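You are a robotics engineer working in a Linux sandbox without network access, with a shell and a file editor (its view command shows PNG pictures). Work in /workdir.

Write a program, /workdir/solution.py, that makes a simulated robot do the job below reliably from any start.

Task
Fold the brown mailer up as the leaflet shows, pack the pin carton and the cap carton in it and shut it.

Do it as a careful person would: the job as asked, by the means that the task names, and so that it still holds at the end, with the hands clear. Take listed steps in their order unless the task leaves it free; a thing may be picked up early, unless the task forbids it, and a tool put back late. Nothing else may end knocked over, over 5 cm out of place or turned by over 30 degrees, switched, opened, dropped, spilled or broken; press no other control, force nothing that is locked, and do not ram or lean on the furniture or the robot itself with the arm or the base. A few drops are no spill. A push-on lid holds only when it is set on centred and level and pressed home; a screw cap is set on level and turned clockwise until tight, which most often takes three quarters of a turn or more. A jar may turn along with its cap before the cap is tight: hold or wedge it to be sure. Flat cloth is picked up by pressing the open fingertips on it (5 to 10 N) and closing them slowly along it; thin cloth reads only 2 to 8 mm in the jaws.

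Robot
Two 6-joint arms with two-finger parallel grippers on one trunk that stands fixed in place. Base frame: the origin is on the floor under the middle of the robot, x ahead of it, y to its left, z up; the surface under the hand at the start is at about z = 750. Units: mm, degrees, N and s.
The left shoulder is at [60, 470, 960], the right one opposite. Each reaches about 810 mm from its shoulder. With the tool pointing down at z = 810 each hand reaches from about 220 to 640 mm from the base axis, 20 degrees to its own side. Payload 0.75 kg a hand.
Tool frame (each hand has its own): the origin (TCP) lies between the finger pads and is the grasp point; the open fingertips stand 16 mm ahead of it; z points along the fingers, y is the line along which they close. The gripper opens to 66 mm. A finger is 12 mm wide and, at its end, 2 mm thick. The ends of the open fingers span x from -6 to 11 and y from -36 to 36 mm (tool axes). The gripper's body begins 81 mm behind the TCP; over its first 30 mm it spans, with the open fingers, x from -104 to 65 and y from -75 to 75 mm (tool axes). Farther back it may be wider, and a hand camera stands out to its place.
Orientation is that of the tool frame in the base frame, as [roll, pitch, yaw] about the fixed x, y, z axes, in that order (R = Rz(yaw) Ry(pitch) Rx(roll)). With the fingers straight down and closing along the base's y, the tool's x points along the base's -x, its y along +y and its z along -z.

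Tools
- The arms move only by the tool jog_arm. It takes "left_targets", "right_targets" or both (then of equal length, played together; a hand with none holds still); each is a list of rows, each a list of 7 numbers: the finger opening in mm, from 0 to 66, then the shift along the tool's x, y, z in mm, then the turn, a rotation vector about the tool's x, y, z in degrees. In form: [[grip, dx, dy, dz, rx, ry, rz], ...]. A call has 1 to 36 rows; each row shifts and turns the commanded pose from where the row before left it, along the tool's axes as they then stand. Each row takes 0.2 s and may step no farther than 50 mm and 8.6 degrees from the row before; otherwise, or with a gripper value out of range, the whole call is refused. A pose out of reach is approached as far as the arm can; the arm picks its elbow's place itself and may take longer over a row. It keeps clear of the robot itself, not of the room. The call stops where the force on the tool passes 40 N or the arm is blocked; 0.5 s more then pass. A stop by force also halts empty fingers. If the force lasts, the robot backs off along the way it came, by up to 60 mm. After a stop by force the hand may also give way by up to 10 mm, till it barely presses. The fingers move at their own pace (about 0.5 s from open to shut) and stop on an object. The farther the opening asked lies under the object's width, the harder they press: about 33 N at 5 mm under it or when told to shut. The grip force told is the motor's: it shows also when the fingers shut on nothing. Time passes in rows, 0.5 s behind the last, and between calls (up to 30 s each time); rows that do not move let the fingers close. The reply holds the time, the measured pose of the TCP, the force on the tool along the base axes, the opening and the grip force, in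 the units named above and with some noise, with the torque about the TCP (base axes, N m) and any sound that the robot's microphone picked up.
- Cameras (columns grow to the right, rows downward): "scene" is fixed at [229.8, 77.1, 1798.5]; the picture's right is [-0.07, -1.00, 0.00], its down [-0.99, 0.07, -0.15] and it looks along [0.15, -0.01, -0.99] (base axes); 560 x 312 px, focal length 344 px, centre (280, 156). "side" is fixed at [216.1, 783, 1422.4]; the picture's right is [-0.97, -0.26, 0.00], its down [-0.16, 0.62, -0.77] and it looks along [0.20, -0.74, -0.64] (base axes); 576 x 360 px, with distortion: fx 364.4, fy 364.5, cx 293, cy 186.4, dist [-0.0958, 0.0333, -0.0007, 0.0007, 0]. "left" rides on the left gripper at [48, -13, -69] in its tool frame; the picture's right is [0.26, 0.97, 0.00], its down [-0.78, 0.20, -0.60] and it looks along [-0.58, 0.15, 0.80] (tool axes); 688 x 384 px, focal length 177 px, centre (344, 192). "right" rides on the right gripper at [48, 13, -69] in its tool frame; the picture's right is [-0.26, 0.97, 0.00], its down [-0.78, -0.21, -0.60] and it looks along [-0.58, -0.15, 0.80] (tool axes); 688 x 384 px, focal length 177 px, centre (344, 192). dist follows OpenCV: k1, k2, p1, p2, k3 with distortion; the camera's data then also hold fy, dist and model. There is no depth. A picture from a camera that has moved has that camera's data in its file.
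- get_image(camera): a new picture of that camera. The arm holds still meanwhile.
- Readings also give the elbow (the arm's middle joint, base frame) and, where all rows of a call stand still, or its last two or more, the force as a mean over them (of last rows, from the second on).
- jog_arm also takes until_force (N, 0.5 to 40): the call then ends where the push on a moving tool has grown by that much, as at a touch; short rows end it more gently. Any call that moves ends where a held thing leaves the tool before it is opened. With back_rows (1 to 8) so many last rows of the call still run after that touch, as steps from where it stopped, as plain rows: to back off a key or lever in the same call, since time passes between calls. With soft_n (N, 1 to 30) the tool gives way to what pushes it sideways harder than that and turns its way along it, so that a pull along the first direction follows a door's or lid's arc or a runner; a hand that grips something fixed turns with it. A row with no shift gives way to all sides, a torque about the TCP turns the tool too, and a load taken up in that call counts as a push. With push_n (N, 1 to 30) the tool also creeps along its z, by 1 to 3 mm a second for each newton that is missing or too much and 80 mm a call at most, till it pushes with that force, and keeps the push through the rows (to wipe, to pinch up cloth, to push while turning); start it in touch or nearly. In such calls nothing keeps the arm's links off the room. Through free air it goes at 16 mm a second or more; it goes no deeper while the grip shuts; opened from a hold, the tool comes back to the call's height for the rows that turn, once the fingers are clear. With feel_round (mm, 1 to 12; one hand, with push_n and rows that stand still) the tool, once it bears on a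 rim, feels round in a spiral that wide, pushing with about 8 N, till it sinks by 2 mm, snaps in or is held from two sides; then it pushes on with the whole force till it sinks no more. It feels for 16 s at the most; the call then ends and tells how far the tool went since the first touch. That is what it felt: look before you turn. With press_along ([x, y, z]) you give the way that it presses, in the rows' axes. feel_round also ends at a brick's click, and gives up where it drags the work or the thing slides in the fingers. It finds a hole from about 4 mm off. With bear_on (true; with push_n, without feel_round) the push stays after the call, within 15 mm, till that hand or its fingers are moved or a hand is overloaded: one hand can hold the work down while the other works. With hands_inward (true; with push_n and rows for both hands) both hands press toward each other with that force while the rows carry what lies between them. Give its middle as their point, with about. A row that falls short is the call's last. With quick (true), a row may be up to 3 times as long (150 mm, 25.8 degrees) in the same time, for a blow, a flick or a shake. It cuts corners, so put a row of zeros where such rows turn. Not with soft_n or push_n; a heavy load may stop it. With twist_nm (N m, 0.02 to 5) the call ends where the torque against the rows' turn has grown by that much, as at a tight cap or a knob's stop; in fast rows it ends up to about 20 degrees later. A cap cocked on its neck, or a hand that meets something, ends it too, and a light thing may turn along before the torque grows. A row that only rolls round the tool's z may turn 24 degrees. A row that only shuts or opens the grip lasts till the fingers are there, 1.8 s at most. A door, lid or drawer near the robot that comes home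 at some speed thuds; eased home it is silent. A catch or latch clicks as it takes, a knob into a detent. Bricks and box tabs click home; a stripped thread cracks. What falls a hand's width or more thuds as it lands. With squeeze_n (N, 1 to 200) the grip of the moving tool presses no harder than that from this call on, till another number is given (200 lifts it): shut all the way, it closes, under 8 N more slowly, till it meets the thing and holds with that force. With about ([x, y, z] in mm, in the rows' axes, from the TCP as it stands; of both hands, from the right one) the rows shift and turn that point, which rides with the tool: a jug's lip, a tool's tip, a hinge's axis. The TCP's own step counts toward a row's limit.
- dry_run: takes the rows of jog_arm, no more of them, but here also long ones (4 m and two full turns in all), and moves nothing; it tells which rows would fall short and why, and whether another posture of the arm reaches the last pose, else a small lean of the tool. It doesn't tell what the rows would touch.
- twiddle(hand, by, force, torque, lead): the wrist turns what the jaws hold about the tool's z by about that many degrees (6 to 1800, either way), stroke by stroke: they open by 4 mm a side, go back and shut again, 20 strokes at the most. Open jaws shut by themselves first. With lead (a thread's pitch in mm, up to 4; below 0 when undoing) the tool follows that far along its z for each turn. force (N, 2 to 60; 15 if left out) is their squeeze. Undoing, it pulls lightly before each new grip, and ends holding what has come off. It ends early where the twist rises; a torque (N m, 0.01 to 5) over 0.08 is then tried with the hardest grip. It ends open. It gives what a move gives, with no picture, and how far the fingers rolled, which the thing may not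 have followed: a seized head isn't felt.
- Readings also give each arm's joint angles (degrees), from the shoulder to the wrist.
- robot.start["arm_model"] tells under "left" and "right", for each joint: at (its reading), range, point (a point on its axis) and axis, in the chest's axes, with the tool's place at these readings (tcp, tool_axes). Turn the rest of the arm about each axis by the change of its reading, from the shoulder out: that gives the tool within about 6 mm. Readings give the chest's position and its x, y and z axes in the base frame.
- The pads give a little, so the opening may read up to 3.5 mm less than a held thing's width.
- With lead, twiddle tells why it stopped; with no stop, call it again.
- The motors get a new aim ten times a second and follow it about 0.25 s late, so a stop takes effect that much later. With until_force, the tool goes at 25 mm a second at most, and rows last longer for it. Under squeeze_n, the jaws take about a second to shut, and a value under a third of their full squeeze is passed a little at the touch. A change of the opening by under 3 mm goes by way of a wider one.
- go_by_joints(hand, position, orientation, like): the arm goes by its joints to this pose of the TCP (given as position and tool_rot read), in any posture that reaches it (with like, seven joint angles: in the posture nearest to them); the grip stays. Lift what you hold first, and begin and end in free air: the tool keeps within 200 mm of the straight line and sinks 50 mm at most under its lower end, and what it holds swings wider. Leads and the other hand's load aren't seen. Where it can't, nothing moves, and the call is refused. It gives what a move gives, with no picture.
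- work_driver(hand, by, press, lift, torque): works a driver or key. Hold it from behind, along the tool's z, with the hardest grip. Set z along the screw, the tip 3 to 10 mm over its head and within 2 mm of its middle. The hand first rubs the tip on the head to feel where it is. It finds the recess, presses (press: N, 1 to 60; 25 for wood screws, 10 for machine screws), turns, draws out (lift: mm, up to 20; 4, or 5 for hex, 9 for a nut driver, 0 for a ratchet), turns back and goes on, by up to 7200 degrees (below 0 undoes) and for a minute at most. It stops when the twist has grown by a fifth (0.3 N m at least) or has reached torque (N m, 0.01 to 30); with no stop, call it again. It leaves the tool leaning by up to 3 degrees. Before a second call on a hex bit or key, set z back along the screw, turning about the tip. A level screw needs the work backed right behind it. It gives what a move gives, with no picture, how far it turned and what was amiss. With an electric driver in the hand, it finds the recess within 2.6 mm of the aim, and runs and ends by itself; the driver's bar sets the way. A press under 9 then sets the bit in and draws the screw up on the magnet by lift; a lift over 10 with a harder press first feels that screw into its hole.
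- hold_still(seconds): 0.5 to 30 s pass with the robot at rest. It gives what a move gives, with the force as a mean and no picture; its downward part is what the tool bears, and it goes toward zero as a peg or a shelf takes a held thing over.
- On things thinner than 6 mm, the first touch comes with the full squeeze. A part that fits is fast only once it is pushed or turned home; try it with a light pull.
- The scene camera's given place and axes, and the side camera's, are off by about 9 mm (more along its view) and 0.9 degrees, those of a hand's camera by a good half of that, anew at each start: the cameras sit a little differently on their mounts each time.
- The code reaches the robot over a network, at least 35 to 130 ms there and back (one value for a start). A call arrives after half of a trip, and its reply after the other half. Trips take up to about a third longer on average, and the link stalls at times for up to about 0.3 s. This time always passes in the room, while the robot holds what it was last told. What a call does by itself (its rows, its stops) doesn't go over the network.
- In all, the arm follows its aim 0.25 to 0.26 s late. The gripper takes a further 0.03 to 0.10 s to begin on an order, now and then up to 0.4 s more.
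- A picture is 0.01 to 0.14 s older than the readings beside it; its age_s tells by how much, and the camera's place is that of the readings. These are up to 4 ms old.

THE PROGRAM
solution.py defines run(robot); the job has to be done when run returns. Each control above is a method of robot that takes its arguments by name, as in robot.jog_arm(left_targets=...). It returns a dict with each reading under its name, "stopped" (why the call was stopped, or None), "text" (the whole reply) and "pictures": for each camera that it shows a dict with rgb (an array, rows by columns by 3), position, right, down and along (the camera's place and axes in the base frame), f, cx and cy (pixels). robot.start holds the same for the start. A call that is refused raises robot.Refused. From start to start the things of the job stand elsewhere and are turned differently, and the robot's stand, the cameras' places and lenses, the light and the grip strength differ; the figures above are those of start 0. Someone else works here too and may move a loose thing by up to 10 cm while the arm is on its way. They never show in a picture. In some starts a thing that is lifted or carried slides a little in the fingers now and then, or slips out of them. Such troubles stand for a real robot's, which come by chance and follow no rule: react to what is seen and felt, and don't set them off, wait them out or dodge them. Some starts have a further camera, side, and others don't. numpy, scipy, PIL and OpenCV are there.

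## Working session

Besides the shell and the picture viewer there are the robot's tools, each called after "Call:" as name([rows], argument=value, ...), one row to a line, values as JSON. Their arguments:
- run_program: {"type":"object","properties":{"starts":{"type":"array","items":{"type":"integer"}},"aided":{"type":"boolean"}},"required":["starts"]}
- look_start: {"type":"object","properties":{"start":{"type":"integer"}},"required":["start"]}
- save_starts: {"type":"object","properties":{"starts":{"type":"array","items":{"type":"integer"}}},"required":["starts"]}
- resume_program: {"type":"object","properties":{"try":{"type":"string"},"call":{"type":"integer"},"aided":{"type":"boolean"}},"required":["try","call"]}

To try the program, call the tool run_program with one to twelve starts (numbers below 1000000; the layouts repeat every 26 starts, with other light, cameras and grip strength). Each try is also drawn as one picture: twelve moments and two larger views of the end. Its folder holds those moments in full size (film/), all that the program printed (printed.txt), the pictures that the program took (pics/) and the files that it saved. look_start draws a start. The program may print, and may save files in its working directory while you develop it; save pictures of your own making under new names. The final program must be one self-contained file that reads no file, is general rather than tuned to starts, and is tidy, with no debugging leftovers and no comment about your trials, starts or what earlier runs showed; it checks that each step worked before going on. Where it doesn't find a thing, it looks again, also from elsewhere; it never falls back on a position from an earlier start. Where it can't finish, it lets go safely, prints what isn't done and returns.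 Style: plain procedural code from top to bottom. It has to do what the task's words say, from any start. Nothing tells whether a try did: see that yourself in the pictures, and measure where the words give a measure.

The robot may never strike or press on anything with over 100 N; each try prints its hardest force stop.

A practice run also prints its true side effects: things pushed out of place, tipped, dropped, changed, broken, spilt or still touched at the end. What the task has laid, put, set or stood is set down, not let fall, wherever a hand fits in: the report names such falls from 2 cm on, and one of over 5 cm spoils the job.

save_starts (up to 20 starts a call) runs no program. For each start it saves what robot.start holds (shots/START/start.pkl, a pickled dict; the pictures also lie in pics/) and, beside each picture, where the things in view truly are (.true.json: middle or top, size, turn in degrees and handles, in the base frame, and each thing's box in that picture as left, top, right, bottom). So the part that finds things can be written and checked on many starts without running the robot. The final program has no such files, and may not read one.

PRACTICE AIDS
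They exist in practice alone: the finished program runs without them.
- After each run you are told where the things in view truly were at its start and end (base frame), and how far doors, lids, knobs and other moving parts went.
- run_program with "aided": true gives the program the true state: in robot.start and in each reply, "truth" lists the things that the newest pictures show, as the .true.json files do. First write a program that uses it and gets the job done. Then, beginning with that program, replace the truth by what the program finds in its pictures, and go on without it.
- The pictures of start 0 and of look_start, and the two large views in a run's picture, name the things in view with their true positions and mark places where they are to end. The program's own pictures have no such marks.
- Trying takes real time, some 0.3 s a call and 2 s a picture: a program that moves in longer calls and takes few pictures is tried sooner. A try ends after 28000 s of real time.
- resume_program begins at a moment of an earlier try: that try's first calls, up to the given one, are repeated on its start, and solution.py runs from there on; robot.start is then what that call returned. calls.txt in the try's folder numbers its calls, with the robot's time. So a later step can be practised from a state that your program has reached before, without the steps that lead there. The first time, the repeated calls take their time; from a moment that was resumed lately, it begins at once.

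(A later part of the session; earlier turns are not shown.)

Call:
run_program(starts=[523,519,3,512,513,516,517,522,515,508], aided=true)

```text
start 523: the program ran to its end; ended at 1258 s after 489 calls; force stops 0; side effects: none; picture: runs/082_start523/film.png
truly, at the start (base frame, mm): brown mailer middle [359.0, -51.0, 751.0], turned -94.0 degrees; pin carton middle [306.0, 294.0, 758.0], turned 57.0 degrees; brown mailer inside top [363.0, -51.0, 753.0], turned -94.0 degrees; cap carton middle [465.0, -283.0, 759.0], turned 7.0 degrees; brown mailer right inner wall middle [347.0, -234.0, 751.0], turned to -0.0 degrees (shut 90.0, open 0.0); brown mailer right wall top middle [349.0, -202.0, 751.0], turned to -0.0 degrees (shut 90.0, open 0.0); brown mailer right back ear middle [431.0, -163.0, 751.0], turned to 0.0 degrees (shut 90.0, open 0.0); brown mailer right outer wall middle [351.0, -169.0, 751.0], turned to -0.0 degrees (shut 90.0, open 0.0); brown mailer right lid wing middle [513.0, -160.0, 751.0], turned to 0.0 degrees (shut 90.0, open 0.0); brown mailer left inner wall middle [370.0, 131.0, 751.0], turned to -0.0 degrees (shut 90.0, open 0.0); brown mailer left wall top middle [368.0, 99.0, 751.0], turned to -0.0 degrees (shut 90.0, open 0.0); brown mailer right front ear middle [273.0, -153.0, 751.0], turned to -0.0 degrees (shut 90.0, open 0.0); brown mailer left outer wall middle [366.0, 67.0, 751.0], turned to -0.0 degrees (shut 90.0, open 0.0); brown mailer left front ear middle [286.0, 61.0, 751.0], turned to -0.0 degrees (shut 90.0, open 0.0); brown mailer back wall middle [440.0, -56.0, 751.0], turned to -0.0 degrees (shut 90.0, open 0.0); brown mailer left back ear middle [445.0, 51.0, 751.0], turned to 0.0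 degrees (shut 90.0, open 0.0)
truly, at the end (base frame, mm): brown mailer middle [393.0, 6.0, 751.0], turned -89.0 degrees; pin carton middle [399.0, 46.0, 761.0], turned -5.0 degrees; brown mailer inside top [397.0, 6.0, 753.0], turned -89.0 degrees; cap carton middle [394.0, -28.0, 762.0], turned 1.0 degrees; green plug middle [295.0, -555.0, 757.0], turned -90.0 degrees; red plug middle [367.0, -555.0, 757.0], turned -90.0 degrees; white plug middle [331.0, -633.0, 757.0], turned -90.0 degrees; black plug middle [439.0, -553.0, 757.0], turned -90.0 degrees; blue plug middle [403.0, -635.0, 757.0], turned -90.0 degrees; yellow plug middle [475.0, -635.0, 757.0], turned -90.0 degrees
truly, parts that move: brown mailer right inner wall turns from 90 (shut) to 0 (open) degrees: -0 at the start, -0.2 to 113 on the way, 87.4 at the end; brown mailer right wall top turns from 90 (shut) to 0 (open) degrees: -0 at the start, -0.6 to 98.7 on the way, 91.9 at the end; brown mailer right back ear turns from 90 (shut) to 0 (open) degrees: 0 at the start, -32.1 to 146.3 on the way, 89.5 at the end; brown mailer right outer wall turns from 90 (shut) to 0 (open) degrees: -0 at the start, -1.5 to 90.4 on the way, 89.5 at the end; brown mailer right lid wing turns from 90 (shut) to 0 (open) degrees: 0 at the start, -10.8 to 155.3 on the way, 92.5 at the end; brown mailer left inner wall turns from 90 (shut) to 0 (open) degrees: -0 at the start, -0 to 100 on the way, 86.5 at the end; brown mailer left wall top turns from 90 (shut) to 0 (open) degrees: -0 at the start, -0 to 98.4 on the way, 92.8 at the end; brown mailer right front ear turns from 90 (shut) to 0 (open) degrees: -0 at the start, -12 to 144.3 on the way, 89.4 at the end
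mode 
SUMMARY step 14 t 1258.2 real 1894  [-1 -2 1 y-1]

start 519: the program ran to its end; ended at 1328 s after 517 calls; force stops 0; side effects: none; picture: runs/082_start519/film.png
truly, at the start (base frame, mm): brown mailer middle [347.0, -86.0, 751.0], turned -55.0 degrees; pin carton middle [380.0, 179.0, 758.0], turned 20.0 degrees; brown mailer inside top [351.0, -84.0, 753.0], turned -55.0 degrees; cap carton middle [339.0, -471.0, 759.0], turned 53.0 degrees; brown mailer right front ear middle [343.0, -220.0, 751.0], turned to -0.0 degrees (shut 90.0, open 0.0); brown mailer right inner wall middle [451.0, -237.0, 751.0], turned to -0.0 degrees (shut 90.0, open 0.0); brown mailer left back ear middle [352.0, 47.0, 751.0], turned to 0.0 degrees (shut 90.0, open 0.0); brown mailer right wall top middle [433.0, -211.0, 751.0], turned to -0.0 degrees (shut 90.0, open 0.0); brown mailer right outer wall middle [414.0, -183.0, 751.0], turned to -0.0 degrees (shut 90.0, open 0.0); brown mailer left outer wall middle [281.0, 11.0, 751.0], turned to -0.0 degrees (shut 90.0, open 0.0); brown mailer left lid wing middle [424.0, 86.0, 751.0], turned to 0.0 degrees (shut 90.0, open 0.0); brown mailer left wall top middle [262.0, 38.0, 751.0], turned to -0.0 degrees (shut 90.0, open 0.0); brown mailer left inner wall middle [244.0, 64.0, 751.0], turned to -0.0 degrees (shut 90.0, open 0.0); brown mailer back wall middle [414.0, -40.0, 751.0], turned to -0.0 degrees (shut 90.0, open 0.0); brown mailer lid middle [480.0, 5.0, 751.0], turned to -0.0 degrees (shut 90.0, open 0.0); brown mailer front wall middle [281.0, -132.0, 751.0], turned to 0.0 degrees (shut 90.0, open 0.0)
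truly, at the end (base frame, mm): brown mailer middle [386.0, 10.0, 751.0], turned -92.0 degrees; pin carton middle [392.0, 40.0, 761.0], turned -180.0 degrees; brown mailer inside top [390.0, 10.0, 753.0], turned -92.0 degrees; cap carton middle [385.0, -26.0, 762.0], turned 178.0 degrees; green plug middle [295.0, -655.0, 757.0], turned -90.0 degrees; red plug middle [367.0, -655.0, 757.0], turned -90.0 degrees; black plug middle [439.0, -653.0, 757.0], turned -90.0 degrees; white plug middle [331.0, -733.0, 757.0], turned -90.0 degrees; blue plug middle [403.0, -735.0, 757.0], turned -90.0 degrees; yellow plug middle [475.0, -735.0, 757.0], turned -90.0 degrees
truly, parts that move: brown mailer right front ear turns from 90 (shut) to 0 (open) degrees: -0 at the start, -13.7 to 143.8 on the way, 89.4 at the end; brown mailer right inner wall turns from 90 (shut) to 0 (open) degrees: -0 at the start, -0.4 to 120.3 on the way, 87.5 at the end; brown mailer left back ear turns from 90 (shut) to 0 (open) degrees: 0 at the start, -36.7 to 146.7 on the way, 89.5 at the end; brown mailer right wall top turns from 90 (shut) to 0 (open) degrees: -0 at the start, -0.3 to 98.5 on the way, 91.8 at the end; brown mailer right outer wall turns from 90 (shut) to 0 (open) degrees: -0 at the start, -1.4 to 90.4 on the way, 89.5 at the end; brown mailer left outer wall turns from 90 (shut) to 0 (open) degrees: -0 at the start, -0.1 to 90.4 on the way, 89.5 at the end; brown mailer left lid wing turns from 90 (shut) to 0 (open) degrees: 0 at the start, 0 to 159.8 on the way, 89.9 at the end; brown mailer left wall top turns from 90 (shut) to 0 (open) degrees: -0 at the start, -0.3 to 99.2 on the way, 93.1 at the end
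mode 
SUMMARY step 14 t 1327.5 real 1991 ['1:the pin carton is not under the hand', '10:a carton slipped out of the fingers'] [-4 2 1 y1]

start 3: the program ran to its end; ended at 1311 s after 523 calls; force stops 1, the hardest at 41 N; side effects: none; picture: runs/082_start3/film.png
truly, at the start (base frame, mm): brown mailer middle [359.0, -51.0, 751.0], turned -94.0 degrees; pin carton middle [306.0, 294.0, 758.0], turned 57.0 degrees; brown mailer inside top [363.0, -51.0, 753.0], turned -94.0 degrees; cap carton middle [465.0, -283.0, 759.0], turned 7.0 degrees; brown mailer left wall top middle [368.0, 99.0, 751.0], turned to -0.0 degrees (shut 90.0, open 0.0); brown mailer right wall top middle [349.0, -202.0, 751.0], turned to -0.0 degrees (shut 90.0, open 0.0); brown mailer left inner wall middle [370.0, 131.0, 751.0], turned to -0.0 degrees (shut 90.0, open 0.0); brown mailer left outer wall middle [366.0, 67.0, 751.0], turned to -0.0 degrees (shut 90.0, open 0.0); brown mailer right inner wall middle [347.0, -234.0, 751.0], turned to -0.0 degrees (shut 90.0, open 0.0); brown mailer right outer wall middle [351.0, -169.0, 751.0], turned to -0.0 degrees (shut 90.0, open 0.0); brown mailer left front ear middle [286.0, 61.0, 751.0], turned to -0.0 degrees (shut 90.0, open 0.0); brown mailer right back ear middle [431.0, -163.0, 751.0], turned to 0.0 degrees (shut 90.0, open 0.0); brown mailer right front ear middle [273.0, -153.0, 751.0], turned to -0.0 degrees (shut 90.0, open 0.0); brown mailer left back ear middle [445.0, 51.0, 751.0], turned to 0.0 degrees (shut 90.0, open 0.0); brown mailer front wall middle [278.0, -46.0, 751.0], turned to 0.0 degrees (shut 90.0, open 0.0); brown mailer right lid wing middle [513.0, -160.0, 751.0], turned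 to 0.0 degrees (shut 90.0, open 0.0)
truly, at the end (base frame, mm): brown mailer middle [386.0, -1.0, 751.0], turned -94.0 degrees; pin carton middle [388.0, 29.0, 761.0], turned -3.0 degrees; brown mailer inside top [390.0, -1.0, 753.0], turned -94.0 degrees; cap carton middle [386.0, -36.0, 762.0], turned -4.0 degrees; green plug middle [295.0, -555.0, 757.0], turned -90.0 degrees; red plug middle [367.0, -555.0, 757.0], turned -90.0 degrees; white plug middle [331.0, -633.0, 757.0], turned -90.0 degrees; black plug middle [439.0, -553.0, 757.0], turned -90.0 degrees; blue plug middle [403.0, -635.0, 757.0], turned -90.0 degrees; yellow plug middle [475.0, -635.0, 757.0], turned -90.0 degrees
truly, parts that move: brown mailer left wall top turns from 90 (shut) to 0 (open) degrees: -0 at the start, -0.1 to 98.3 on the way, 92.8 at the end; brown mailer right wall top turns from 90 (shut) to 0 (open) degrees: -0 at the start, -0.4 to 98.7 on the way, 92.8 at the end; brown mailer left inner wall turns from 90 (shut) to 0 (open) degrees: -0 at the start, -0 to 100.6 on the way, 86.5 at the end; brown mailer left outer wall turns from 90 (shut) to 0 (open) degrees: -0 at the start, -0.1 to 90.4 on the way, 89.5 at the end; brown mailer right inner wall turns from 90 (shut) to 0 (open) degrees: -0 at the start, -0.5 to 101 on the way, 86.5 at the end; brown mailer right outer wall turns from 90 (shut) to 0 (open) degrees: -0 at the start, -1.5 to 90.4 on the way, 89.5 at the end; brown mailer left front ear turns from 90 (shut) to 0 (open) degrees: -0 at the start, -10.6 to 144.1 on the way, 89.4 at the end; brown mailer right back ear turns from 90 (shut) to 0 (open) degrees: 0 at the start, -34.4 to 146.6 on the way, 89.5 at the end
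mode 
SUMMARY step 14 t 1310.8 real 1952 ['1:the pin carton has moved', '10:stopped in row 6 (left hand): the force on the too'] [1 -4 1 y-1]

start 512: the program ran to its end; ended at 1306 s after 528 calls; force stops 0; side effects: none; picture: runs/082_start512/film.png
truly, at the start (base frame, mm): brown mailer middle [378.0, 11.0, 751.0], turned -61.0 degrees; pin carton middle [554.0, 363.0, 758.0], turned 123.0 degrees; brown mailer inside top [381.0, 13.0, 753.0], turned -61.0 degrees; cap carton middle [473.0, -344.0, 759.0], turned 52.0 degrees; brown mailer left wall top middle [304.0, 143.0, 751.0], turned to -0.0 degrees (shut 90.0, open 0.0); brown mailer left outer wall middle [320.0, 114.0, 751.0], turned to -0.0 degrees (shut 90.0, open 0.0); brown mailer left inner wall middle [289.0, 171.0, 751.0], turned to -0.0 degrees (shut 90.0, open 0.0); brown mailer left back ear middle [395.0, 143.0, 751.0], turned to 0.0 degrees (shut 90.0, open 0.0); brown mailer left front ear middle [256.0, 66.0, 751.0], turned to -0.0 degrees (shut 90.0, open 0.0); brown mailer left lid wing middle [470.0, 175.0, 751.0], turned to 0.0 degrees (shut 90.0, open 0.0); brown mailer back wall middle [449.0, 50.0, 751.0], turned to -0.0 degrees (shut 90.0, open 0.0); brown mailer front wall middle [307.0, -28.0, 751.0], turned to 0.0 degrees (shut 90.0, open 0.0); brown mailer lid middle [518.0, 89.0, 751.0], turned to -0.0 degrees (shut 90.0, open 0.0); brown mailer right front ear middle [360.0, -122.0, 751.0], turned to -0.0 degrees (shut 90.0, open 0.0); brown mailer right back ear middle [499.0, -45.0, 751.0], turned to 0.0 degrees (shut 90.0, open 0.0); brown mailer right outer wall middle [435.0, -92.0, 751.0], turned to -0.0 degrees (shut 90.0, open 0.0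)
truly, at the end (base frame, mm): brown mailer middle [397.0, 1.0, 751.0], turned -89.0 degrees; pin carton middle [395.0, 30.0, 761.0], turned 0.0 degrees; brown mailer inside top [401.0, 1.0, 753.0], turned -89.0 degrees; cap carton middle [398.0, -33.0, 762.0], turned -179.0 degrees; green plug middle [345.0, -505.0, 757.0], turned -90.0 degrees; white plug middle [381.0, -583.0, 757.0], turned -90.0 degrees; red plug middle [417.0, -505.0, 757.0], turned -90.0 degrees; blue plug middle [453.0, -585.0, 757.0], turned -90.0 degrees; black plug middle [489.0, -503.0, 757.0], turned -90.0 degrees; yellow plug middle [525.0, -585.0, 757.0], turned -90.0 degrees
truly, parts that move: brown mailer left wall top turns from 90 (shut) to 0 (open) degrees: -0 at the start, -0.1 to 98.7 on the way, 92.2 at the end; brown mailer left outer wall turns from 90 (shut) to 0 (open) degrees: -0 at the start, -0.1 to 90.4 on the way, 89.5 at the end; brown mailer left inner wall turns from 90 (shut) to 0 (open) degrees: -0 at the start, -0 to 114.2 on the way, 87 at the end; brown mailer left back ear turns from 90 (shut) to 0 (open) degrees: 0 at the start, -35.3 to 144.2 on the way, 89.5 at the end; brown mailer left front ear turns from 90 (shut) to 0 (open) degrees: -0 at the start, -19.8 to 145.3 on the way, 89.4 at the end; brown mailer left lid wing turns from 90 (shut) to 0 (open) degrees: 0 at the start, 0 to 155.2 on the way, 89 at the end; brown mailer back wall turns from 90 (shut) to 0 (open) degrees: -0 at the start, -0 to 150 on the way, 91.3 at the end; brown mailer front wall turns from 90 (shut) to 0 (open) degrees: 0 at the start, 0 to 143.4 on the way, 85.6 at the end
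mode L
SUMMARY step 14 t 1305.5 real 2002 ['7:its tab did not click home'] [1 -3 1 y-1]

start 513: the program ran to its end; ended at 1465 s after 574 calls; force stops 0; side effects: none; picture: runs/082_start513/film.png
truly, at the start (base frame, mm): brown mailer middle [360.0, 138.0, 751.0], turned -97.0 degrees; pin carton middle [527.0, 322.0, 758.0], turned 124.0 degrees; brown mailer inside top [364.0, 137.0, 753.0], turned -97.0 degrees; cap carton middle [332.0, -237.0, 759.0], turned -78.0 degrees; brown mailer left inner wall middle [383.0, 319.0, 751.0], turned to -0.0 degrees (shut 90.0, open 0.0); brown mailer left wall top middle [379.0, 287.0, 751.0], turned to -0.0 degrees (shut 90.0, open 0.0); brown mailer left outer wall middle [374.0, 255.0, 751.0], turned to -0.0 degrees (shut 90.0, open 0.0); brown mailer left back ear middle [452.0, 234.0, 751.0], turned to 0.0 degrees (shut 90.0, open 0.0); brown mailer left front ear middle [294.0, 254.0, 751.0], turned to -0.0 degrees (shut 90.0, open 0.0); brown mailer right inner wall middle [336.0, -44.0, 751.0], turned to -0.0 degrees (shut 90.0, open 0.0); brown mailer right wall top middle [340.0, -12.0, 751.0], turned to -0.0 degrees (shut 90.0, open 0.0); brown mailer left lid wing middle [531.0, 215.0, 751.0], turned to 0.0 degrees (shut 90.0, open 0.0); brown mailer right front ear middle [267.0, 41.0, 751.0], turned to -0.0 degrees (shut 90.0, open 0.0); brown mailer right outer wall middle [345.0, 21.0, 751.0], turned to -0.0 degrees (shut 90.0, open 0.0); brown mailer back wall middle [440.0, 127.0, 751.0], turned to -0.0 degrees (shut 90.0, open 0.0); brown mailer front wall middle [279.0, 148.0, 751.0], turned to 0.0 degrees (shut 90.0, open 0.0)
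truly, at the end (base frame, mm): brown mailer middle [391.0, -2.0, 751.0], turned -90.0 degrees; pin carton middle [390.0, 31.0, 761.0], turned -1.0 degrees; brown mailer inside top [395.0, -2.0, 753.0], turned -90.0 degrees; cap carton middle [392.0, -36.0, 762.0], turned -1.0 degrees; white plug middle [331.0, -533.0, 757.0], turned -90.0 degrees; green plug middle [295.0, -455.0, 757.0], turned -90.0 degrees; red plug middle [367.0, -455.0, 757.0], turned -90.0 degrees; blue plug middle [403.0, -535.0, 757.0], turned -90.0 degrees; black plug middle [439.0, -453.0, 757.0], turned -90.0 degrees; yellow plug middle [475.0, -535.0, 757.0], turned -90.0 degrees
truly, parts that move: brown mailer left inner wall turns from 90 (shut) to 0 (open) degrees: -0 at the start, -0 to 113.6 on the way, 86.9 at the end; brown mailer left wall top turns from 90 (shut) to 0 (open) degrees: -0 at the start, -0 to 99.7 on the way, 92.4 at the end; brown mailer left outer wall turns from 90 (shut) to 0 (open) degrees: -0 at the start, -0.2 to 91 on the way, 89.5 at the end; brown mailer left back ear turns from 90 (shut) to 0 (open) degrees: 0 at the start, -28.9 to 147.5 on the way, 89.5 at the end; brown mailer left front ear turns from 90 (shut) to 0 (open) degrees: -0 at the start, -8.6 to 142.9 on the way, 89.4 at the end; brown mailer right inner wall turns from 90 (shut) to 0 (open) degrees: -0 at the start, -0.1 to 102.2 on the way, 87.1 at the end; brown mailer right wall top turns from 90 (shut) to 0 (open) degrees: -0 at the start, -0.5 to 97.7 on the way, 92.2 at the end; brown mailer left lid wing turns from 90 (shut) to 0 (open) degrees: 0 at the start, 0 to 159.2 on the way, 91.2 at the end
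mode P
SUMMARY step 14 t 1465.1 real 2239 ['7:the side flap caught on something', '9:the left one had sprung open and was rolled over a'] [-4 -2 1 y-1]

start 516: the program ran to its end; ended at 1353 s after 532 calls; force stops 1, the hardest at 42 N; side effects: none; picture: runs/082_start516/film.png
truly, at the start (base frame, mm): brown mailer middle [370.0, -129.0, 751.0], turned -109.0 degrees; pin carton middle [535.0, 178.0, 758.0], turned 156.0 degrees; brown mailer inside top [374.0, -130.0, 753.0], turned -109.0 degrees; cap carton middle [441.0, -466.0, 759.0], turned -136.0 degrees; brown mailer left front ear middle [330.0, -1.0, 751.0], turned to -0.0 degrees (shut 90.0, open 0.0); brown mailer left outer wall middle [409.0, -17.0, 751.0], turned to -0.0 degrees (shut 90.0, open 0.0); brown mailer left wall top middle [420.0, 14.0, 751.0], turned to -0.0 degrees (shut 90.0, open 0.0); brown mailer left inner wall middle [430.0, 44.0, 751.0], turned to -0.0 degrees (shut 90.0, open 0.0); brown mailer front wall middle [294.0, -102.0, 751.0], turned to 0.0 degrees (shut 90.0, open 0.0); brown mailer left back ear middle [481.0, -53.0, 751.0], turned to 0.0 degrees (shut 90.0, open 0.0); brown mailer back wall middle [447.0, -155.0, 751.0], turned to -0.0 degrees (shut 90.0, open 0.0); brown mailer left lid wing middle [554.0, -88.0, 751.0], turned to 0.0 degrees (shut 90.0, open 0.0); brown mailer right front ear middle [260.0, -204.0, 751.0], turned to -0.0 degrees (shut 90.0, open 0.0); brown mailer right outer wall middle [332.0, -240.0, 751.0], turned to -0.0 degrees (shut 90.0, open 0.0); brown mailer lid middle [522.0, -181.0, 751.0], turned to -0.0 degrees (shut 90.0, open 0.0); brown mailer right back ear middle [410.0, -256.0, 751.0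], turned to 0.0 degrees (shut 90.0, open 0.0)
truly, at the end (base frame, mm): brown mailer middle [388.0, 4.0, 751.0], turned -93.0 degrees; pin carton middle [392.0, 31.0, 761.0], turned -3.0 degrees; brown mailer inside top [392.0, 4.0, 753.0], turned -93.0 degrees; cap carton middle [384.0, -32.0, 762.0], turned -2.0 degrees; green plug middle [345.0, -655.0, 757.0], turned -90.0 degrees; red plug middle [417.0, -655.0, 757.0], turned -90.0 degrees; white plug middle [381.0, -733.0, 757.0], turned -90.0 degrees; black plug middle [489.0, -653.0, 757.0], turned -90.0 degrees; blue plug middle [453.0, -735.0, 757.0], turned -90.0 degrees; yellow plug middle [525.0, -735.0, 757.0], turned -90.0 degrees
truly, parts that move: brown mailer left front ear turns from 90 (shut) to 0 (open) degrees: -0 at the start, -7.6 to 139.4 on the way, 89.4 at the end; brown mailer left outer wall turns from 90 (shut) to 0 (open) degrees: -0 at the start, -0.1 to 90.4 on the way, 89.5 at the end; brown mailer left wall top turns from 90 (shut) to 0 (open) degrees: -0 at the start, -0 to 99.5 on the way, 92.4 at the end; brown mailer left inner wall turns from 90 (shut) to 0 (open) degrees: -0 at the start, -0 to 100.2 on the way, 86.9 at the end; brown mailer front wall turns from 90 (shut) to 0 (open) degrees: 0 at the start, 0 to 138.5 on the way, 86.8 at the end; brown mailer left back ear turns from 90 (shut) to 0 (open) degrees: 0 at the start, -35.6 to 144 on the way, 89.5 at the end; brown mailer back wall turns from 90 (shut) to 0 (open) degrees: -0 at the start, -0 to 150.1 on the way, 91.3 at the end; brown mailer left lid wing turns from 90 (shut) to 0 (open) degrees: 0 at the start, 0 to 151.7 on the way, 89 at the end
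mode R
SUMMARY step 14 t 1352.5 real 2071 ['8:its tab did not click home', '8:stopped in row 3 (right hand): the force on the to'] [2 -1 1 y0]

start 517: the program ran to its end; ended at 1621 s after 668 calls; force stops 0; side effects: none; picture: runs/082_start517/film.png
truly, at the start (base frame, mm): brown mailer middle [371.0, 30.0, 751.0], turned -86.0 degrees; pin carton middle [373.0, 335.0, 758.0], turned -93.0 degrees; brown mailer inside top [375.0, 30.0, 753.0], turned -86.0 degrees; cap carton middle [301.0, -339.0, 759.0], turned -11.0 degrees; brown mailer left front ear middle [284.0, 132.0, 751.0], turned to -0.0 degrees (shut 90.0, open 0.0); brown mailer left outer wall middle [363.0, 147.0, 751.0], turned to -0.0 degrees (shut 90.0, open 0.0); brown mailer left wall top middle [360.0, 180.0, 751.0], turned to -0.0 degrees (shut 90.0, open 0.0); brown mailer left inner wall middle [358.0, 212.0, 751.0], turned to -0.0 degrees (shut 90.0, open 0.0); brown mailer right inner wall middle [383.0, -153.0, 751.0], turned to -0.0 degrees (shut 90.0, open 0.0); brown mailer right wall top middle [381.0, -121.0, 751.0], turned to -0.0 degrees (shut 90.0, open 0.0); brown mailer right front ear middle [299.0, -83.0, 751.0], turned to -0.0 degrees (shut 90.0, open 0.0); brown mailer right outer wall middle [379.0, -88.0, 751.0], turned to -0.0 degrees (shut 90.0, open 0.0); brown mailer front wall middle [290.0, 24.0, 751.0], turned to 0.0 degrees (shut 90.0, open 0.0); brown mailer left back ear middle [443.0, 142.0, 751.0], turned to 0.0 degrees (shut 90.0, open 0.0); brown mailer back wall middle [452.0, 35.0, 751.0], turned to -0.0 degrees (shut 90.0, open 0.0); brown mailer right back ear middle [457.0, -72.0, 751.0], turned to 0.0 degrees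 (shut 90.0, open 0.0)
truly, at the end (base frame, mm): brown mailer middle [390.0, 7.0, 751.0], turned -88.0 degrees; pin carton middle [390.0, 37.0, 761.0], turned -177.0 degrees; brown mailer inside top [394.0, 7.0, 753.0], turned -88.0 degrees; cap carton middle [394.0, -25.0, 762.0], turned 2.0 degrees; green plug middle [295.0, -555.0, 757.0], turned -90.0 degrees; red plug middle [367.0, -555.0, 757.0], turned -90.0 degrees; white plug middle [331.0, -633.0, 757.0], turned -90.0 degrees; black plug middle [439.0, -553.0, 757.0], turned -90.0 degrees; blue plug middle [403.0, -635.0, 757.0], turned -90.0 degrees; yellow plug middle [475.0, -635.0, 757.0], turned -90.0 degrees
truly, parts that move: brown mailer left front ear turns from 90 (shut) to 0 (open) degrees: -0 at the start, -11.5 to 142 on the way, 89.4 at the end; brown mailer left outer wall turns from 90 (shut) to 0 (open) degrees: -0 at the start, -0.1 to 90.4 on the way, 89.5 at the end; brown mailer left wall top turns from 90 (shut) to 0 (open) degrees: -0 at the start, -0 to 98.7 on the way, 91.3 at the end; brown mailer left inner wall turns from 90 (shut) to 0 (open) degrees: -0 at the start, -0 to 114.6 on the way, 87.9 at the end; brown mailer right inner wall turns from 90 (shut) to 0 (open) degrees: -0 at the start, -0.4 to 110.7 on the way, 87 at the end; brown mailer right wall top turns from 90 (shut) to 0 (open) degrees: -0 at the start, -0.7 to 108.1 on the way, 92.3 at the end; brown mailer right front ear turns from 90 (shut) to 0 (open) degrees: -0 at the start, -11.5 to 146.2 on the way, 89.4 at the end; brown mailer right outer wall turns from 90 (shut) to 0 (open) degrees: -0 at the start, -1.6 to 90.4 on the way, 89.5 at the end
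mode P
SUMMARY step 14 t 1621.0 real 2526 ['8:go_by_joints was refused: it found no way there; n', '8:its tab did not click home', '8:its tab did not click home', '8:go_by_joints was refused: it found no way there; n', '9:the left one had sprung open and was rolled over a'] [-2 6 1 y1]

start 522: the program ran to its end; ended at 1388 s after 566 calls; force stops 1, the hardest at 42 N; side effects: none; picture: runs/082_start522/film.png
truly, at the start (base frame, mm): brown mailer middle [390.0, 0.0, 751.0], turned -114.0 degrees; pin carton middle [494.0, 417.0, 758.0], turned 158.0 degrees; brown mailer inside top [394.0, -2.0, 753.0], turned -114.0 degrees; cap carton middle [373.0, -272.0, 759.0], turned 87.0 degrees; brown mailer right front ear middle [273.0, -65.0, 751.0], turned to -0.0 degrees (shut 90.0, open 0.0); brown mailer right outer wall middle [341.0, -107.0, 751.0], turned to -0.0 degrees (shut 90.0, open 0.0); brown mailer right wall top middle [328.0, -137.0, 751.0], turned to -0.0 degrees (shut 90.0, open 0.0); brown mailer right inner wall middle [315.0, -166.0, 751.0], turned to -0.0 degrees (shut 90.0, open 0.0); brown mailer front wall middle [317.0, 33.0, 751.0], turned to 0.0 degrees (shut 90.0, open 0.0); brown mailer right back ear middle [418.0, -131.0, 751.0], turned to 0.0 degrees (shut 90.0, open 0.0); brown mailer back wall middle [464.0, -34.0, 751.0], turned to -0.0 degrees (shut 90.0, open 0.0); brown mailer left front ear middle [362.0, 131.0, 751.0], turned to -0.0 degrees (shut 90.0, open 0.0); brown mailer right lid wing middle [496.0, -156.0, 751.0], turned to 0.0 degrees (shut 90.0, open 0.0); brown mailer left outer wall middle [439.0, 107.0, 751.0], turned to -0.0 degrees (shut 90.0, open 0.0); brown mailer left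 wall top middle [453.0, 137.0, 751.0], turned to -0.0 degrees (shut 90.0, open 0.0); brown mailer left inner wall middle [466.0, 166.0, 751.0], turned to -0.0 degrees (shut 90.0, open 0.0)
truly, at the end (base frame, mm): brown mailer middle [394.0, -3.0, 751.0], turned -91.0 degrees; pin carton middle [398.0, 30.0, 761.0], turned -4.0 degrees; brown mailer inside top [398.0, -3.0, 753.0], turned -91.0 degrees; cap carton middle [394.0, -37.0, 762.0], turned 179.0 degrees; white plug middle [331.0, -533.0, 757.0], turned -90.0 degrees; green plug middle [295.0, -455.0, 757.0], turned -90.0 degrees; red plug middle [367.0, -455.0, 757.0], turned -90.0 degrees; blue plug middle [403.0, -535.0, 757.0], turned -90.0 degrees; black plug middle [439.0, -453.0, 757.0], turned -90.0 degrees; yellow plug middle [475.0, -535.0, 757.0], turned -90.0 degrees
truly, parts that move: brown mailer right front ear turns from 90 (shut) to 0 (open) degrees: -0 at the start, -22.9 to 145.8 on the way, 89.4 at the end; brown mailer right outer wall turns from 90 (shut) to 0 (open) degrees: -0 at the start, -1.3 to 90.5 on the way, 89.5 at the end; brown mailer right wall top turns from 90 (shut) to 0 (open) degrees: -0 at the start, -1.1 to 98.3 on the way, 91.3 at the end; brown mailer right inner wall turns from 90 (shut) to 0 (open) degrees: -0 at the start, -0.7 to 110.8 on the way, 88 at the end; brown mailer front wall turns from 90 (shut) to 0 (open) degrees: 0 at the start, 0 to 144.6 on the way, 85.6 at the end; brown mailer right back ear turns from 90 (shut) to 0 (open) degrees: 0 at the start, -41.9 to 147.7 on the way, 89.5 at the end; brown mailer back wall turns from 90 (shut) to 0 (open) degrees: -0 at the start, -0 to 151.7 on the way, 91.3 at the end; brown mailer left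 front ear turns from 90 (shut) to 0 (open) degrees: -0 at the start, -22.9 to 150.4 on the way, 89.4 at the end
mode RS
SUMMARY step 14 t 1388.5 real 2136 ['8:its tab did not click home', '8:stopped in row 2 (right hand): the force on the to'] [0 1 1 y0]

start 515: the program ran to its end; ended at 1427 s after 580 calls; force stops 1, the hardest at 45 N; side effects: none; picture: runs/082_start515/film.png
truly, at the start (base frame, mm): brown mailer middle [406.0, -31.0, 751.0], turned -115.0 degrees; pin carton middle [399.0, 242.0, 758.0], turned 170.0 degrees; brown mailer inside top [410.0, -33.0, 753.0], turned -115.0 degrees; cap carton middle [419.0, -391.0, 759.0], turned -177.0 degrees; brown mailer left front ear middle [379.0, 100.0, 751.0], turned to -0.0 degrees (shut 90.0, open 0.0); brown mailer front wall middle [333.0, 3.0, 751.0], turned to 0.0 degrees (shut 90.0, open 0.0); brown mailer left outer wall middle [455.0, 76.0, 751.0], turned to -0.0 degrees (shut 90.0, open 0.0); brown mailer left wall top middle [469.0, 106.0, 751.0], turned to -0.0 degrees (shut 90.0, open 0.0); brown mailer left inner wall middle [482.0, 135.0, 751.0], turned to -0.0 degrees (shut 90.0, open 0.0); brown mailer right inner wall middle [330.0, -197.0, 751.0], turned to -0.0 degrees (shut 90.0, open 0.0); brown mailer right wall top middle [343.0, -168.0, 751.0], turned to -0.0 degrees (shut 90.0, open 0.0); brown mailer right outer wall middle [357.0, -138.0, 751.0], turned to -0.0 degrees (shut 90.0, open 0.0); brown mailer right back ear middle [433.0, -162.0, 751.0], turned to 0.0 degrees (shut 90.0, open 0.0); brown mailer right front ear middle [289.0, -95.0, 751.0], turned to -0.0 degrees (shut 90.0, open 0.0); brown mailer left back ear middle [523.0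, 33.0, 751.0], turned to 0.0 degrees (shut 90.0, open 0.0); brown mailer right lid wing middle [511.0, -188.0, 751.0], turned to 0.0 degrees (shut 90.0, open 0.0)
truly, at the end (base frame, mm): brown mailer middle [385.0, 3.0, 751.0], turned -91.0 degrees; pin carton middle [392.0, 47.0, 761.0], turned -9.0 degrees; cap carton middle [384.0, -30.0, 762.0], turned -1.0 degrees; green plug middle [395.0, -605.0, 757.0], turned -90.0 degrees; red plug middle [467.0, -605.0, 757.0], turned -90.0 degrees; white plug middle [431.0, -683.0, 757.0], turned -90.0 degrees; black plug middle [539.0, -603.0, 757.0], turned -90.0 degrees; blue plug middle [503.0, -685.0, 757.0], turned -90.0 degrees; yellow plug middle [575.0, -685.0, 757.0], turned -90.0 degrees
truly, parts that move: brown mailer left front ear turns from 90 (shut) to 0 (open) degrees: -0 at the start, -10.2 to 140.8 on the way, 89.4 at the end; brown mailer front wall turns from 90 (shut) to 0 (open) degrees: 0 at the start, 0 to 139.8 on the way, 84.7 at the end; brown mailer left outer wall turns from 90 (shut) to 0 (open) degrees: -0 at the start, -0.1 to 90.4 on the way, 89.5 at the end; brown mailer left wall top turns from 90 (shut) to 0 (open) degrees: -0 at the start, -0 to 99.5 on the way, 91.3 at the end; brown mailer left inner wall turns from 90 (shut) to 0 (open) degrees: -0 at the start, -0 to 111.7 on the way, 88.7 at the end; brown mailer right inner wall turns from 90 (shut) to 0 (open) degrees: -0 at the start, -0.5 to 111 on the way, 87.4 at the end; brown mailer right wall top turns from 90 (shut) to 0 (open) degrees: -0 at the start, -1 to 99.5 on the way, 91.9 at the end; brown mailer right outer wall turns from 90 (shut) to 0 (open) degrees: -0 at the start, -1.6 to 90.4 on the way, 89.5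 at the end
mode LS
SUMMARY step 14 t 1426.6 real 2137 ['7:its tab did not click home', '7:stopped in row 3 (left hand): the force on the too'] [-4 0 1 y-1]

start 508: the program ran to its end; ended at 1267 s after 512 calls; force stops 0; side effects: none; picture: runs/082_start508/film.png
truly, at the start (base frame, mm): brown mailer middle [397.0, -9.0, 751.0], turned -119.0 degrees; pin carton middle [347.0, 316.0, 758.0], turned 53.0 degrees; brown mailer inside top [400.0, -11.0, 753.0], turned -119.0 degrees; cap carton middle [416.0, -238.0, 759.0], turned -90.0 degrees; brown mailer right wall top middle [324.0, -141.0, 751.0], turned to -0.0 degrees (shut 90.0, open 0.0); brown mailer right inner wall middle [308.0, -169.0, 751.0], turned to -0.0 degrees (shut 90.0, open 0.0); brown mailer right outer wall middle [340.0, -112.0, 751.0], turned to -0.0 degrees (shut 90.0, open 0.0); brown mailer right front ear middle [275.0, -65.0, 751.0], turned to -0.0 degrees (shut 90.0, open 0.0); brown mailer right back ear middle [415.0, -142.0, 751.0], turned to 0.0 degrees (shut 90.0, open 0.0); brown mailer right lid wing middle [490.0, -173.0, 751.0], turned to 0.0 degrees (shut 90.0, open 0.0); brown mailer front wall middle [326.0, 30.0, 751.0], turned to 0.0 degrees (shut 90.0, open 0.0); brown mailer back wall middle [468.0, -48.0, 751.0], turned to -0.0 degrees (shut 90.0, open 0.0); brown mailer left front ear middle [379.0, 123.0, 751.0], turned to -0.0 degrees (shut 90.0, open 0.0); brown mailer lid middle [537.0, -87.0, 751.0], turned to -0.0 degrees (shut 90.0, open 0.0); brown mailer left outer wall middle [454.0, 94.0, 751.0], turned to -0.0 degrees (shut 90.0, open 0.0); brown mailer left wall top middle [470.0, 123.0, 751.0], turned to -0.0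 degrees (shut 90.0, open 0.0)
truly, at the end (base frame, mm): brown mailer middle [388.0, 4.0, 751.0], turned -88.0 degrees; pin carton middle [389.0, 31.0, 761.0], turned 2.0 degrees; brown mailer inside top [392.0, 4.0, 753.0], turned -88.0 degrees; cap carton middle [389.0, -33.0, 762.0], turned 3.0 degrees; green plug middle [345.0, -555.0, 757.0], turned -90.0 degrees; red plug middle [417.0, -555.0, 757.0], turned -90.0 degrees; white plug middle [381.0, -633.0, 757.0], turned -90.0 degrees; black plug middle [489.0, -553.0, 757.0], turned -90.0 degrees; blue plug middle [453.0, -635.0, 757.0], turned -90.0 degrees; yellow plug middle [525.0, -635.0, 757.0], turned -90.0 degrees
truly, parts that move: brown mailer right wall top turns from 90 (shut) to 0 (open) degrees: -0 at the start, -0.5 to 98.5 on the way, 92.6 at the end; brown mailer right inner wall turns from 90 (shut) to 0 (open) degrees: -0 at the start, -0.3 to 103.2 on the way, 86.7 at the end; brown mailer right outer wall turns from 90 (shut) to 0 (open) degrees: -0 at the start, -1.4 to 90.4 on the way, 89.5 at the end; brown mailer right front ear turns from 90 (shut) to 0 (open) degrees: -0 at the start, -8.9 to 144.1 on the way, 89.4 at the end; brown mailer right back ear turns from 90 (shut) to 0 (open) degrees: 0 at the start, -35.6 to 142.7 on the way, 89.5 at the end; brown mailer right lid wing turns from 90 (shut) to 0 (open) degrees: 0 at the start, -9.5 to 154.8 on the way, 91.1 at the end; brown mailer front wall turns from 90 (shut) to 0 (open) degrees: 0 at the start, 0 to 139.1 on the way, 85.9 at the end; brown mailer back wall turns from 90 (shut) to 0 (open) degrees: -0 at the start, -0.1 to 150.1 on the way, 91.3 at the end
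mode 
SUMMARY step 14 t 1267.2 real 1912  [-8 3 1 y0]
```

```bash
cd /workdir; cp -r src src_082; python3 tools/locks.py 82 | cut -c1-150; H='Lbe|Lfe|Rbe|Rfe|Rw|lid|Lw'; for s in 516 522; do echo "-- $s"; W=190 ./lg 82.$s 7 8 "$H|Lin|Lout|Ltop" | grep -A7 'did not click' | grep -v 'pinch\|press'; done; echo -- 515;  W=190 ./lg 82.515 6 7 "$H" | grep -A9 'did not click'| grep -v 'pinch\|press'; echo -- 512; W=190 ./lg 82.512 6 7 "$H" | grep -A8 'did not click'| grep -v 'pinch\|press'
```

```text
3 L ov68/9z+5 c98/62 pi92/71z+3g19 ou75/96 CLICK in80/101 lo80/99
3 R ov68/9z+5 c98/59 pi96/66z+4g19 ou78/92 ou73/101 CLICK in85/96 lo84/95
508 L ov62/18z+4 c98/57 pi93/70z+2g19 ou70/110 CLICK in83/97 lo83/96
508 R ov69/9z+4 c98/58 pi94/68z+3g19 ou72/103 CLICK in80/100 lo81/99
512 L ov68/9z+4 c98/57 pi95/67z+3g20 ou71/104 lo71/103
512 L ov56/60z-5 c78/83 pi67/113z+1g8 ou66/114 CLICK in81/100 lo80/99
512 R ov73/8z+3 c99/58 pi91/73z+3g19 ou71/104 CLICK in80/101 lo80/100
513 L ov37/2z+1
513 L ov75/9z+2 c98/62 pi90/74z+3g19 ou70/108 lo58/56
513 R ov62/18z+3 c97/60 pi92/71z+2g19 ou77/93 ou72/102 CLICK in80/100 lo80/99
513 L ov58/56z-2 c80/81 pi69/111z+2g8 ou66/114 CLICK in82/99 lo81/98
515 L ov74/9z+4 c99/59 pi93/69z+2g19 ou70/107 lo70/106
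515 L ov56/61z-5 c78/85 pi69/111z+0g8 ou68/112 CLICK in81/100 lo80/99
515 R ov74/9z+3 c98/60 pi96/66z+3g20 ou76/96 ou71/104 in79/101 ou65/111 CLICK in82/99 lo81/98
516 L ov68/9z+3 c99/54 pi91/72z+3g19 ou74/99 CLICK in80/100 lo80/99
516 R ov58/20z+7 c98/64 pi92/71z+5g18 ou70/108 lo70/108
516 R ov56/61z-4 c78/85 pi70/110z+0g8 ou66/114 CLICK in82/98 lo82/97
517 L ov68/9z+4 c98/59 pi86/80z+1g17 ou68/108 lo58/56
517 R ov66/9z+5 c96/25 pi102/21z+31 ou100/43 in99/48 ou103/48 in96/47 ou101/47 in97/47 ou101/47 in96/47 lo62/32
517 R ov80/30z-5 c66/50
517 R ov60/51z-3 c80/79 pi71/109z+2g9 ou69/111 CLICK in83/97 lo83/96
519 L ov65/8z+5 c98/54 pi97/65z+4g19 ou78/92 ou74/99 CLICK in81/99 lo81/98
519 R ov72/9z+2 c98/61 pi93/69z+4g19 ou75/96 in78/102 ou58/120 CLICK in83/98 lo82/97
522 L ov73/9z+4 c98/59 pi92/72z+2g20 ou74/99 CLICK in80/100 lo80/99
522 R ov71/9z+4 c98/58 pi94/68z+2g20 ou70/108 lo70/107
522 R ov56/61z-4 c75/86 pi70/110z+2g8 ou69/111 CLICK in81/100 lo81/99
523 L ov70/6z+5 c98/59 pi95/67z+4g20 ou74/98 CLICK in80/100 lo80/99
523 R ov81/12z+3 c98/57 pi95/67z+4g20 ou75/96 in78/103 ou66/113 CLICK in82/99 lo81/98
-- 516
!! roll the right side wall over: its tab did not click home
311  [3 0 2 y0] Rin=107 Rout=90 Rtop=70 b=88 f=89
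318 LOC s (378.8 3.0 -0.3) sh0.85 {b=86 f=88} [4 0 1 y0] 
320 LOC s (379.0 3.1 -0.3) sh0.75 {b=86 f=88} [4 0 1 y0] Rtop=70 b=88 f=89
328 LOC s+r (380.6 2.5 -1.1) sh0.66 {b=86 f=89 Rin=98 Rout=88 Rtop=82} [3 1 2 y0] Rin=106 Rout=90 Rtop=70 b=87 f=88
331 comb r(8 -50 80) e(4.6 4.2 25.9) F(-12 -15 25) [6 4 1 y1] Rin=106 Rlidw=-1 Rout=90 Rtop=69 f=88
-- 522
!! roll the right side wall over: its tab did not click home
341  [0 0 2 y0] Rin=106 Rout=90 Rtop=70 b=90 f=89
348 LOC s (373.0 0.8 1.0) sh0.95 {b=89 f=87} [1 0 1 y0] 
350 LOC s (373.3 0.7 1.1) sh0.87 {b=89 f=86} [1 0 1 y0] Rtop=70 b=90 f=90
358 LOC s+r (371.8 0.6 1.0) sh0.77 {b=89 f=89 Rin=98 Rout=88 Rtop=82} [0 0 2 y0] Rin=105 Rout=90 Rtop=70 b=90 f=89
361 comb r(9 -51 81) e(5.4 3.0 27.3) F(-13 -15 27) [2 3 1 y1] Rin=105 Rlidw=-1 Rout=90 Rtop=70 f=89
-- 515
!! roll the left side wall over: its tab did not click home
276  [-4 0 2 y0] Lin=106 Lout=90 Ltop=70 b=89 f=89
283 LOC s (378.5 -2.5 1.3) sh0.91 {b=87 f=89} [-2 1 1 y0] 
285 LOC s (378.3 -2.7 1.2) sh0.91 {b=87 f=90} [-2 1 1 y0] Ltop=70 b=89 f=90
293 LOC s+l (377.9 -2.2 1.7) sh0.80 {b=87 f=89 Lin=98 Lout=88 Ltop=82} [-3 0 2 y-1] Lin=103 Lout=90 Ltop=71 b=89 f=88
296 comb l(5 47 82) e(1.9 -6.9 27.6) F(-12 13 26) [-2 -1 1 y-1] Lin=61 Lout=57 Ltop=58 b=89 f=89
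!! roll the left side wall over: stopped in row 3 (left hand): the force on the tool passed its limit at 45 N (the readings are from after the stop); the commanded pose is now the measured o
297  [-2 0 2 y0] Lin=61 Lout=52 Ltop=58 b=88 f=89
-- 512
!! roll the left side wall over: its tab did not click home
256  [0 -3 2 y0] Lin=102 Lout=89 Ltop=72 b=88 f=89
263 LOC s (373.6 -2.8 -0.0) sh0.76 {b=85 f=89} [2 -2 1 y-1] Ltop=56
265 LOC s (373.2 -3.2 -0.5) sh0.79 {b=85 f=89} [3 -2 1 y-1] Lin=60 b=88 f=86
273 LOC s+l (374.6 0.5 -0.4) sh0.89 {b=86 f=90 Lin=62 Lout=52 Ltop=52} [-1 -4 2 y-1] Lin=60 Lout=50 b=87 f=89
275 behind l(74 66 47) e(-0.8 -0.2 -0.9) F(-5 2 0) [-1 -4 2 y-1] Lin=60 Lout=50 Ltop=56 b=87 f=89
276 prop l(55 67 51) e(1.6 1.3 -0.7) F(0 1 -1) [-1 -4 3 y0 t2] Lin=60 Lout=50 Ltop=56 b=93 f=91
```

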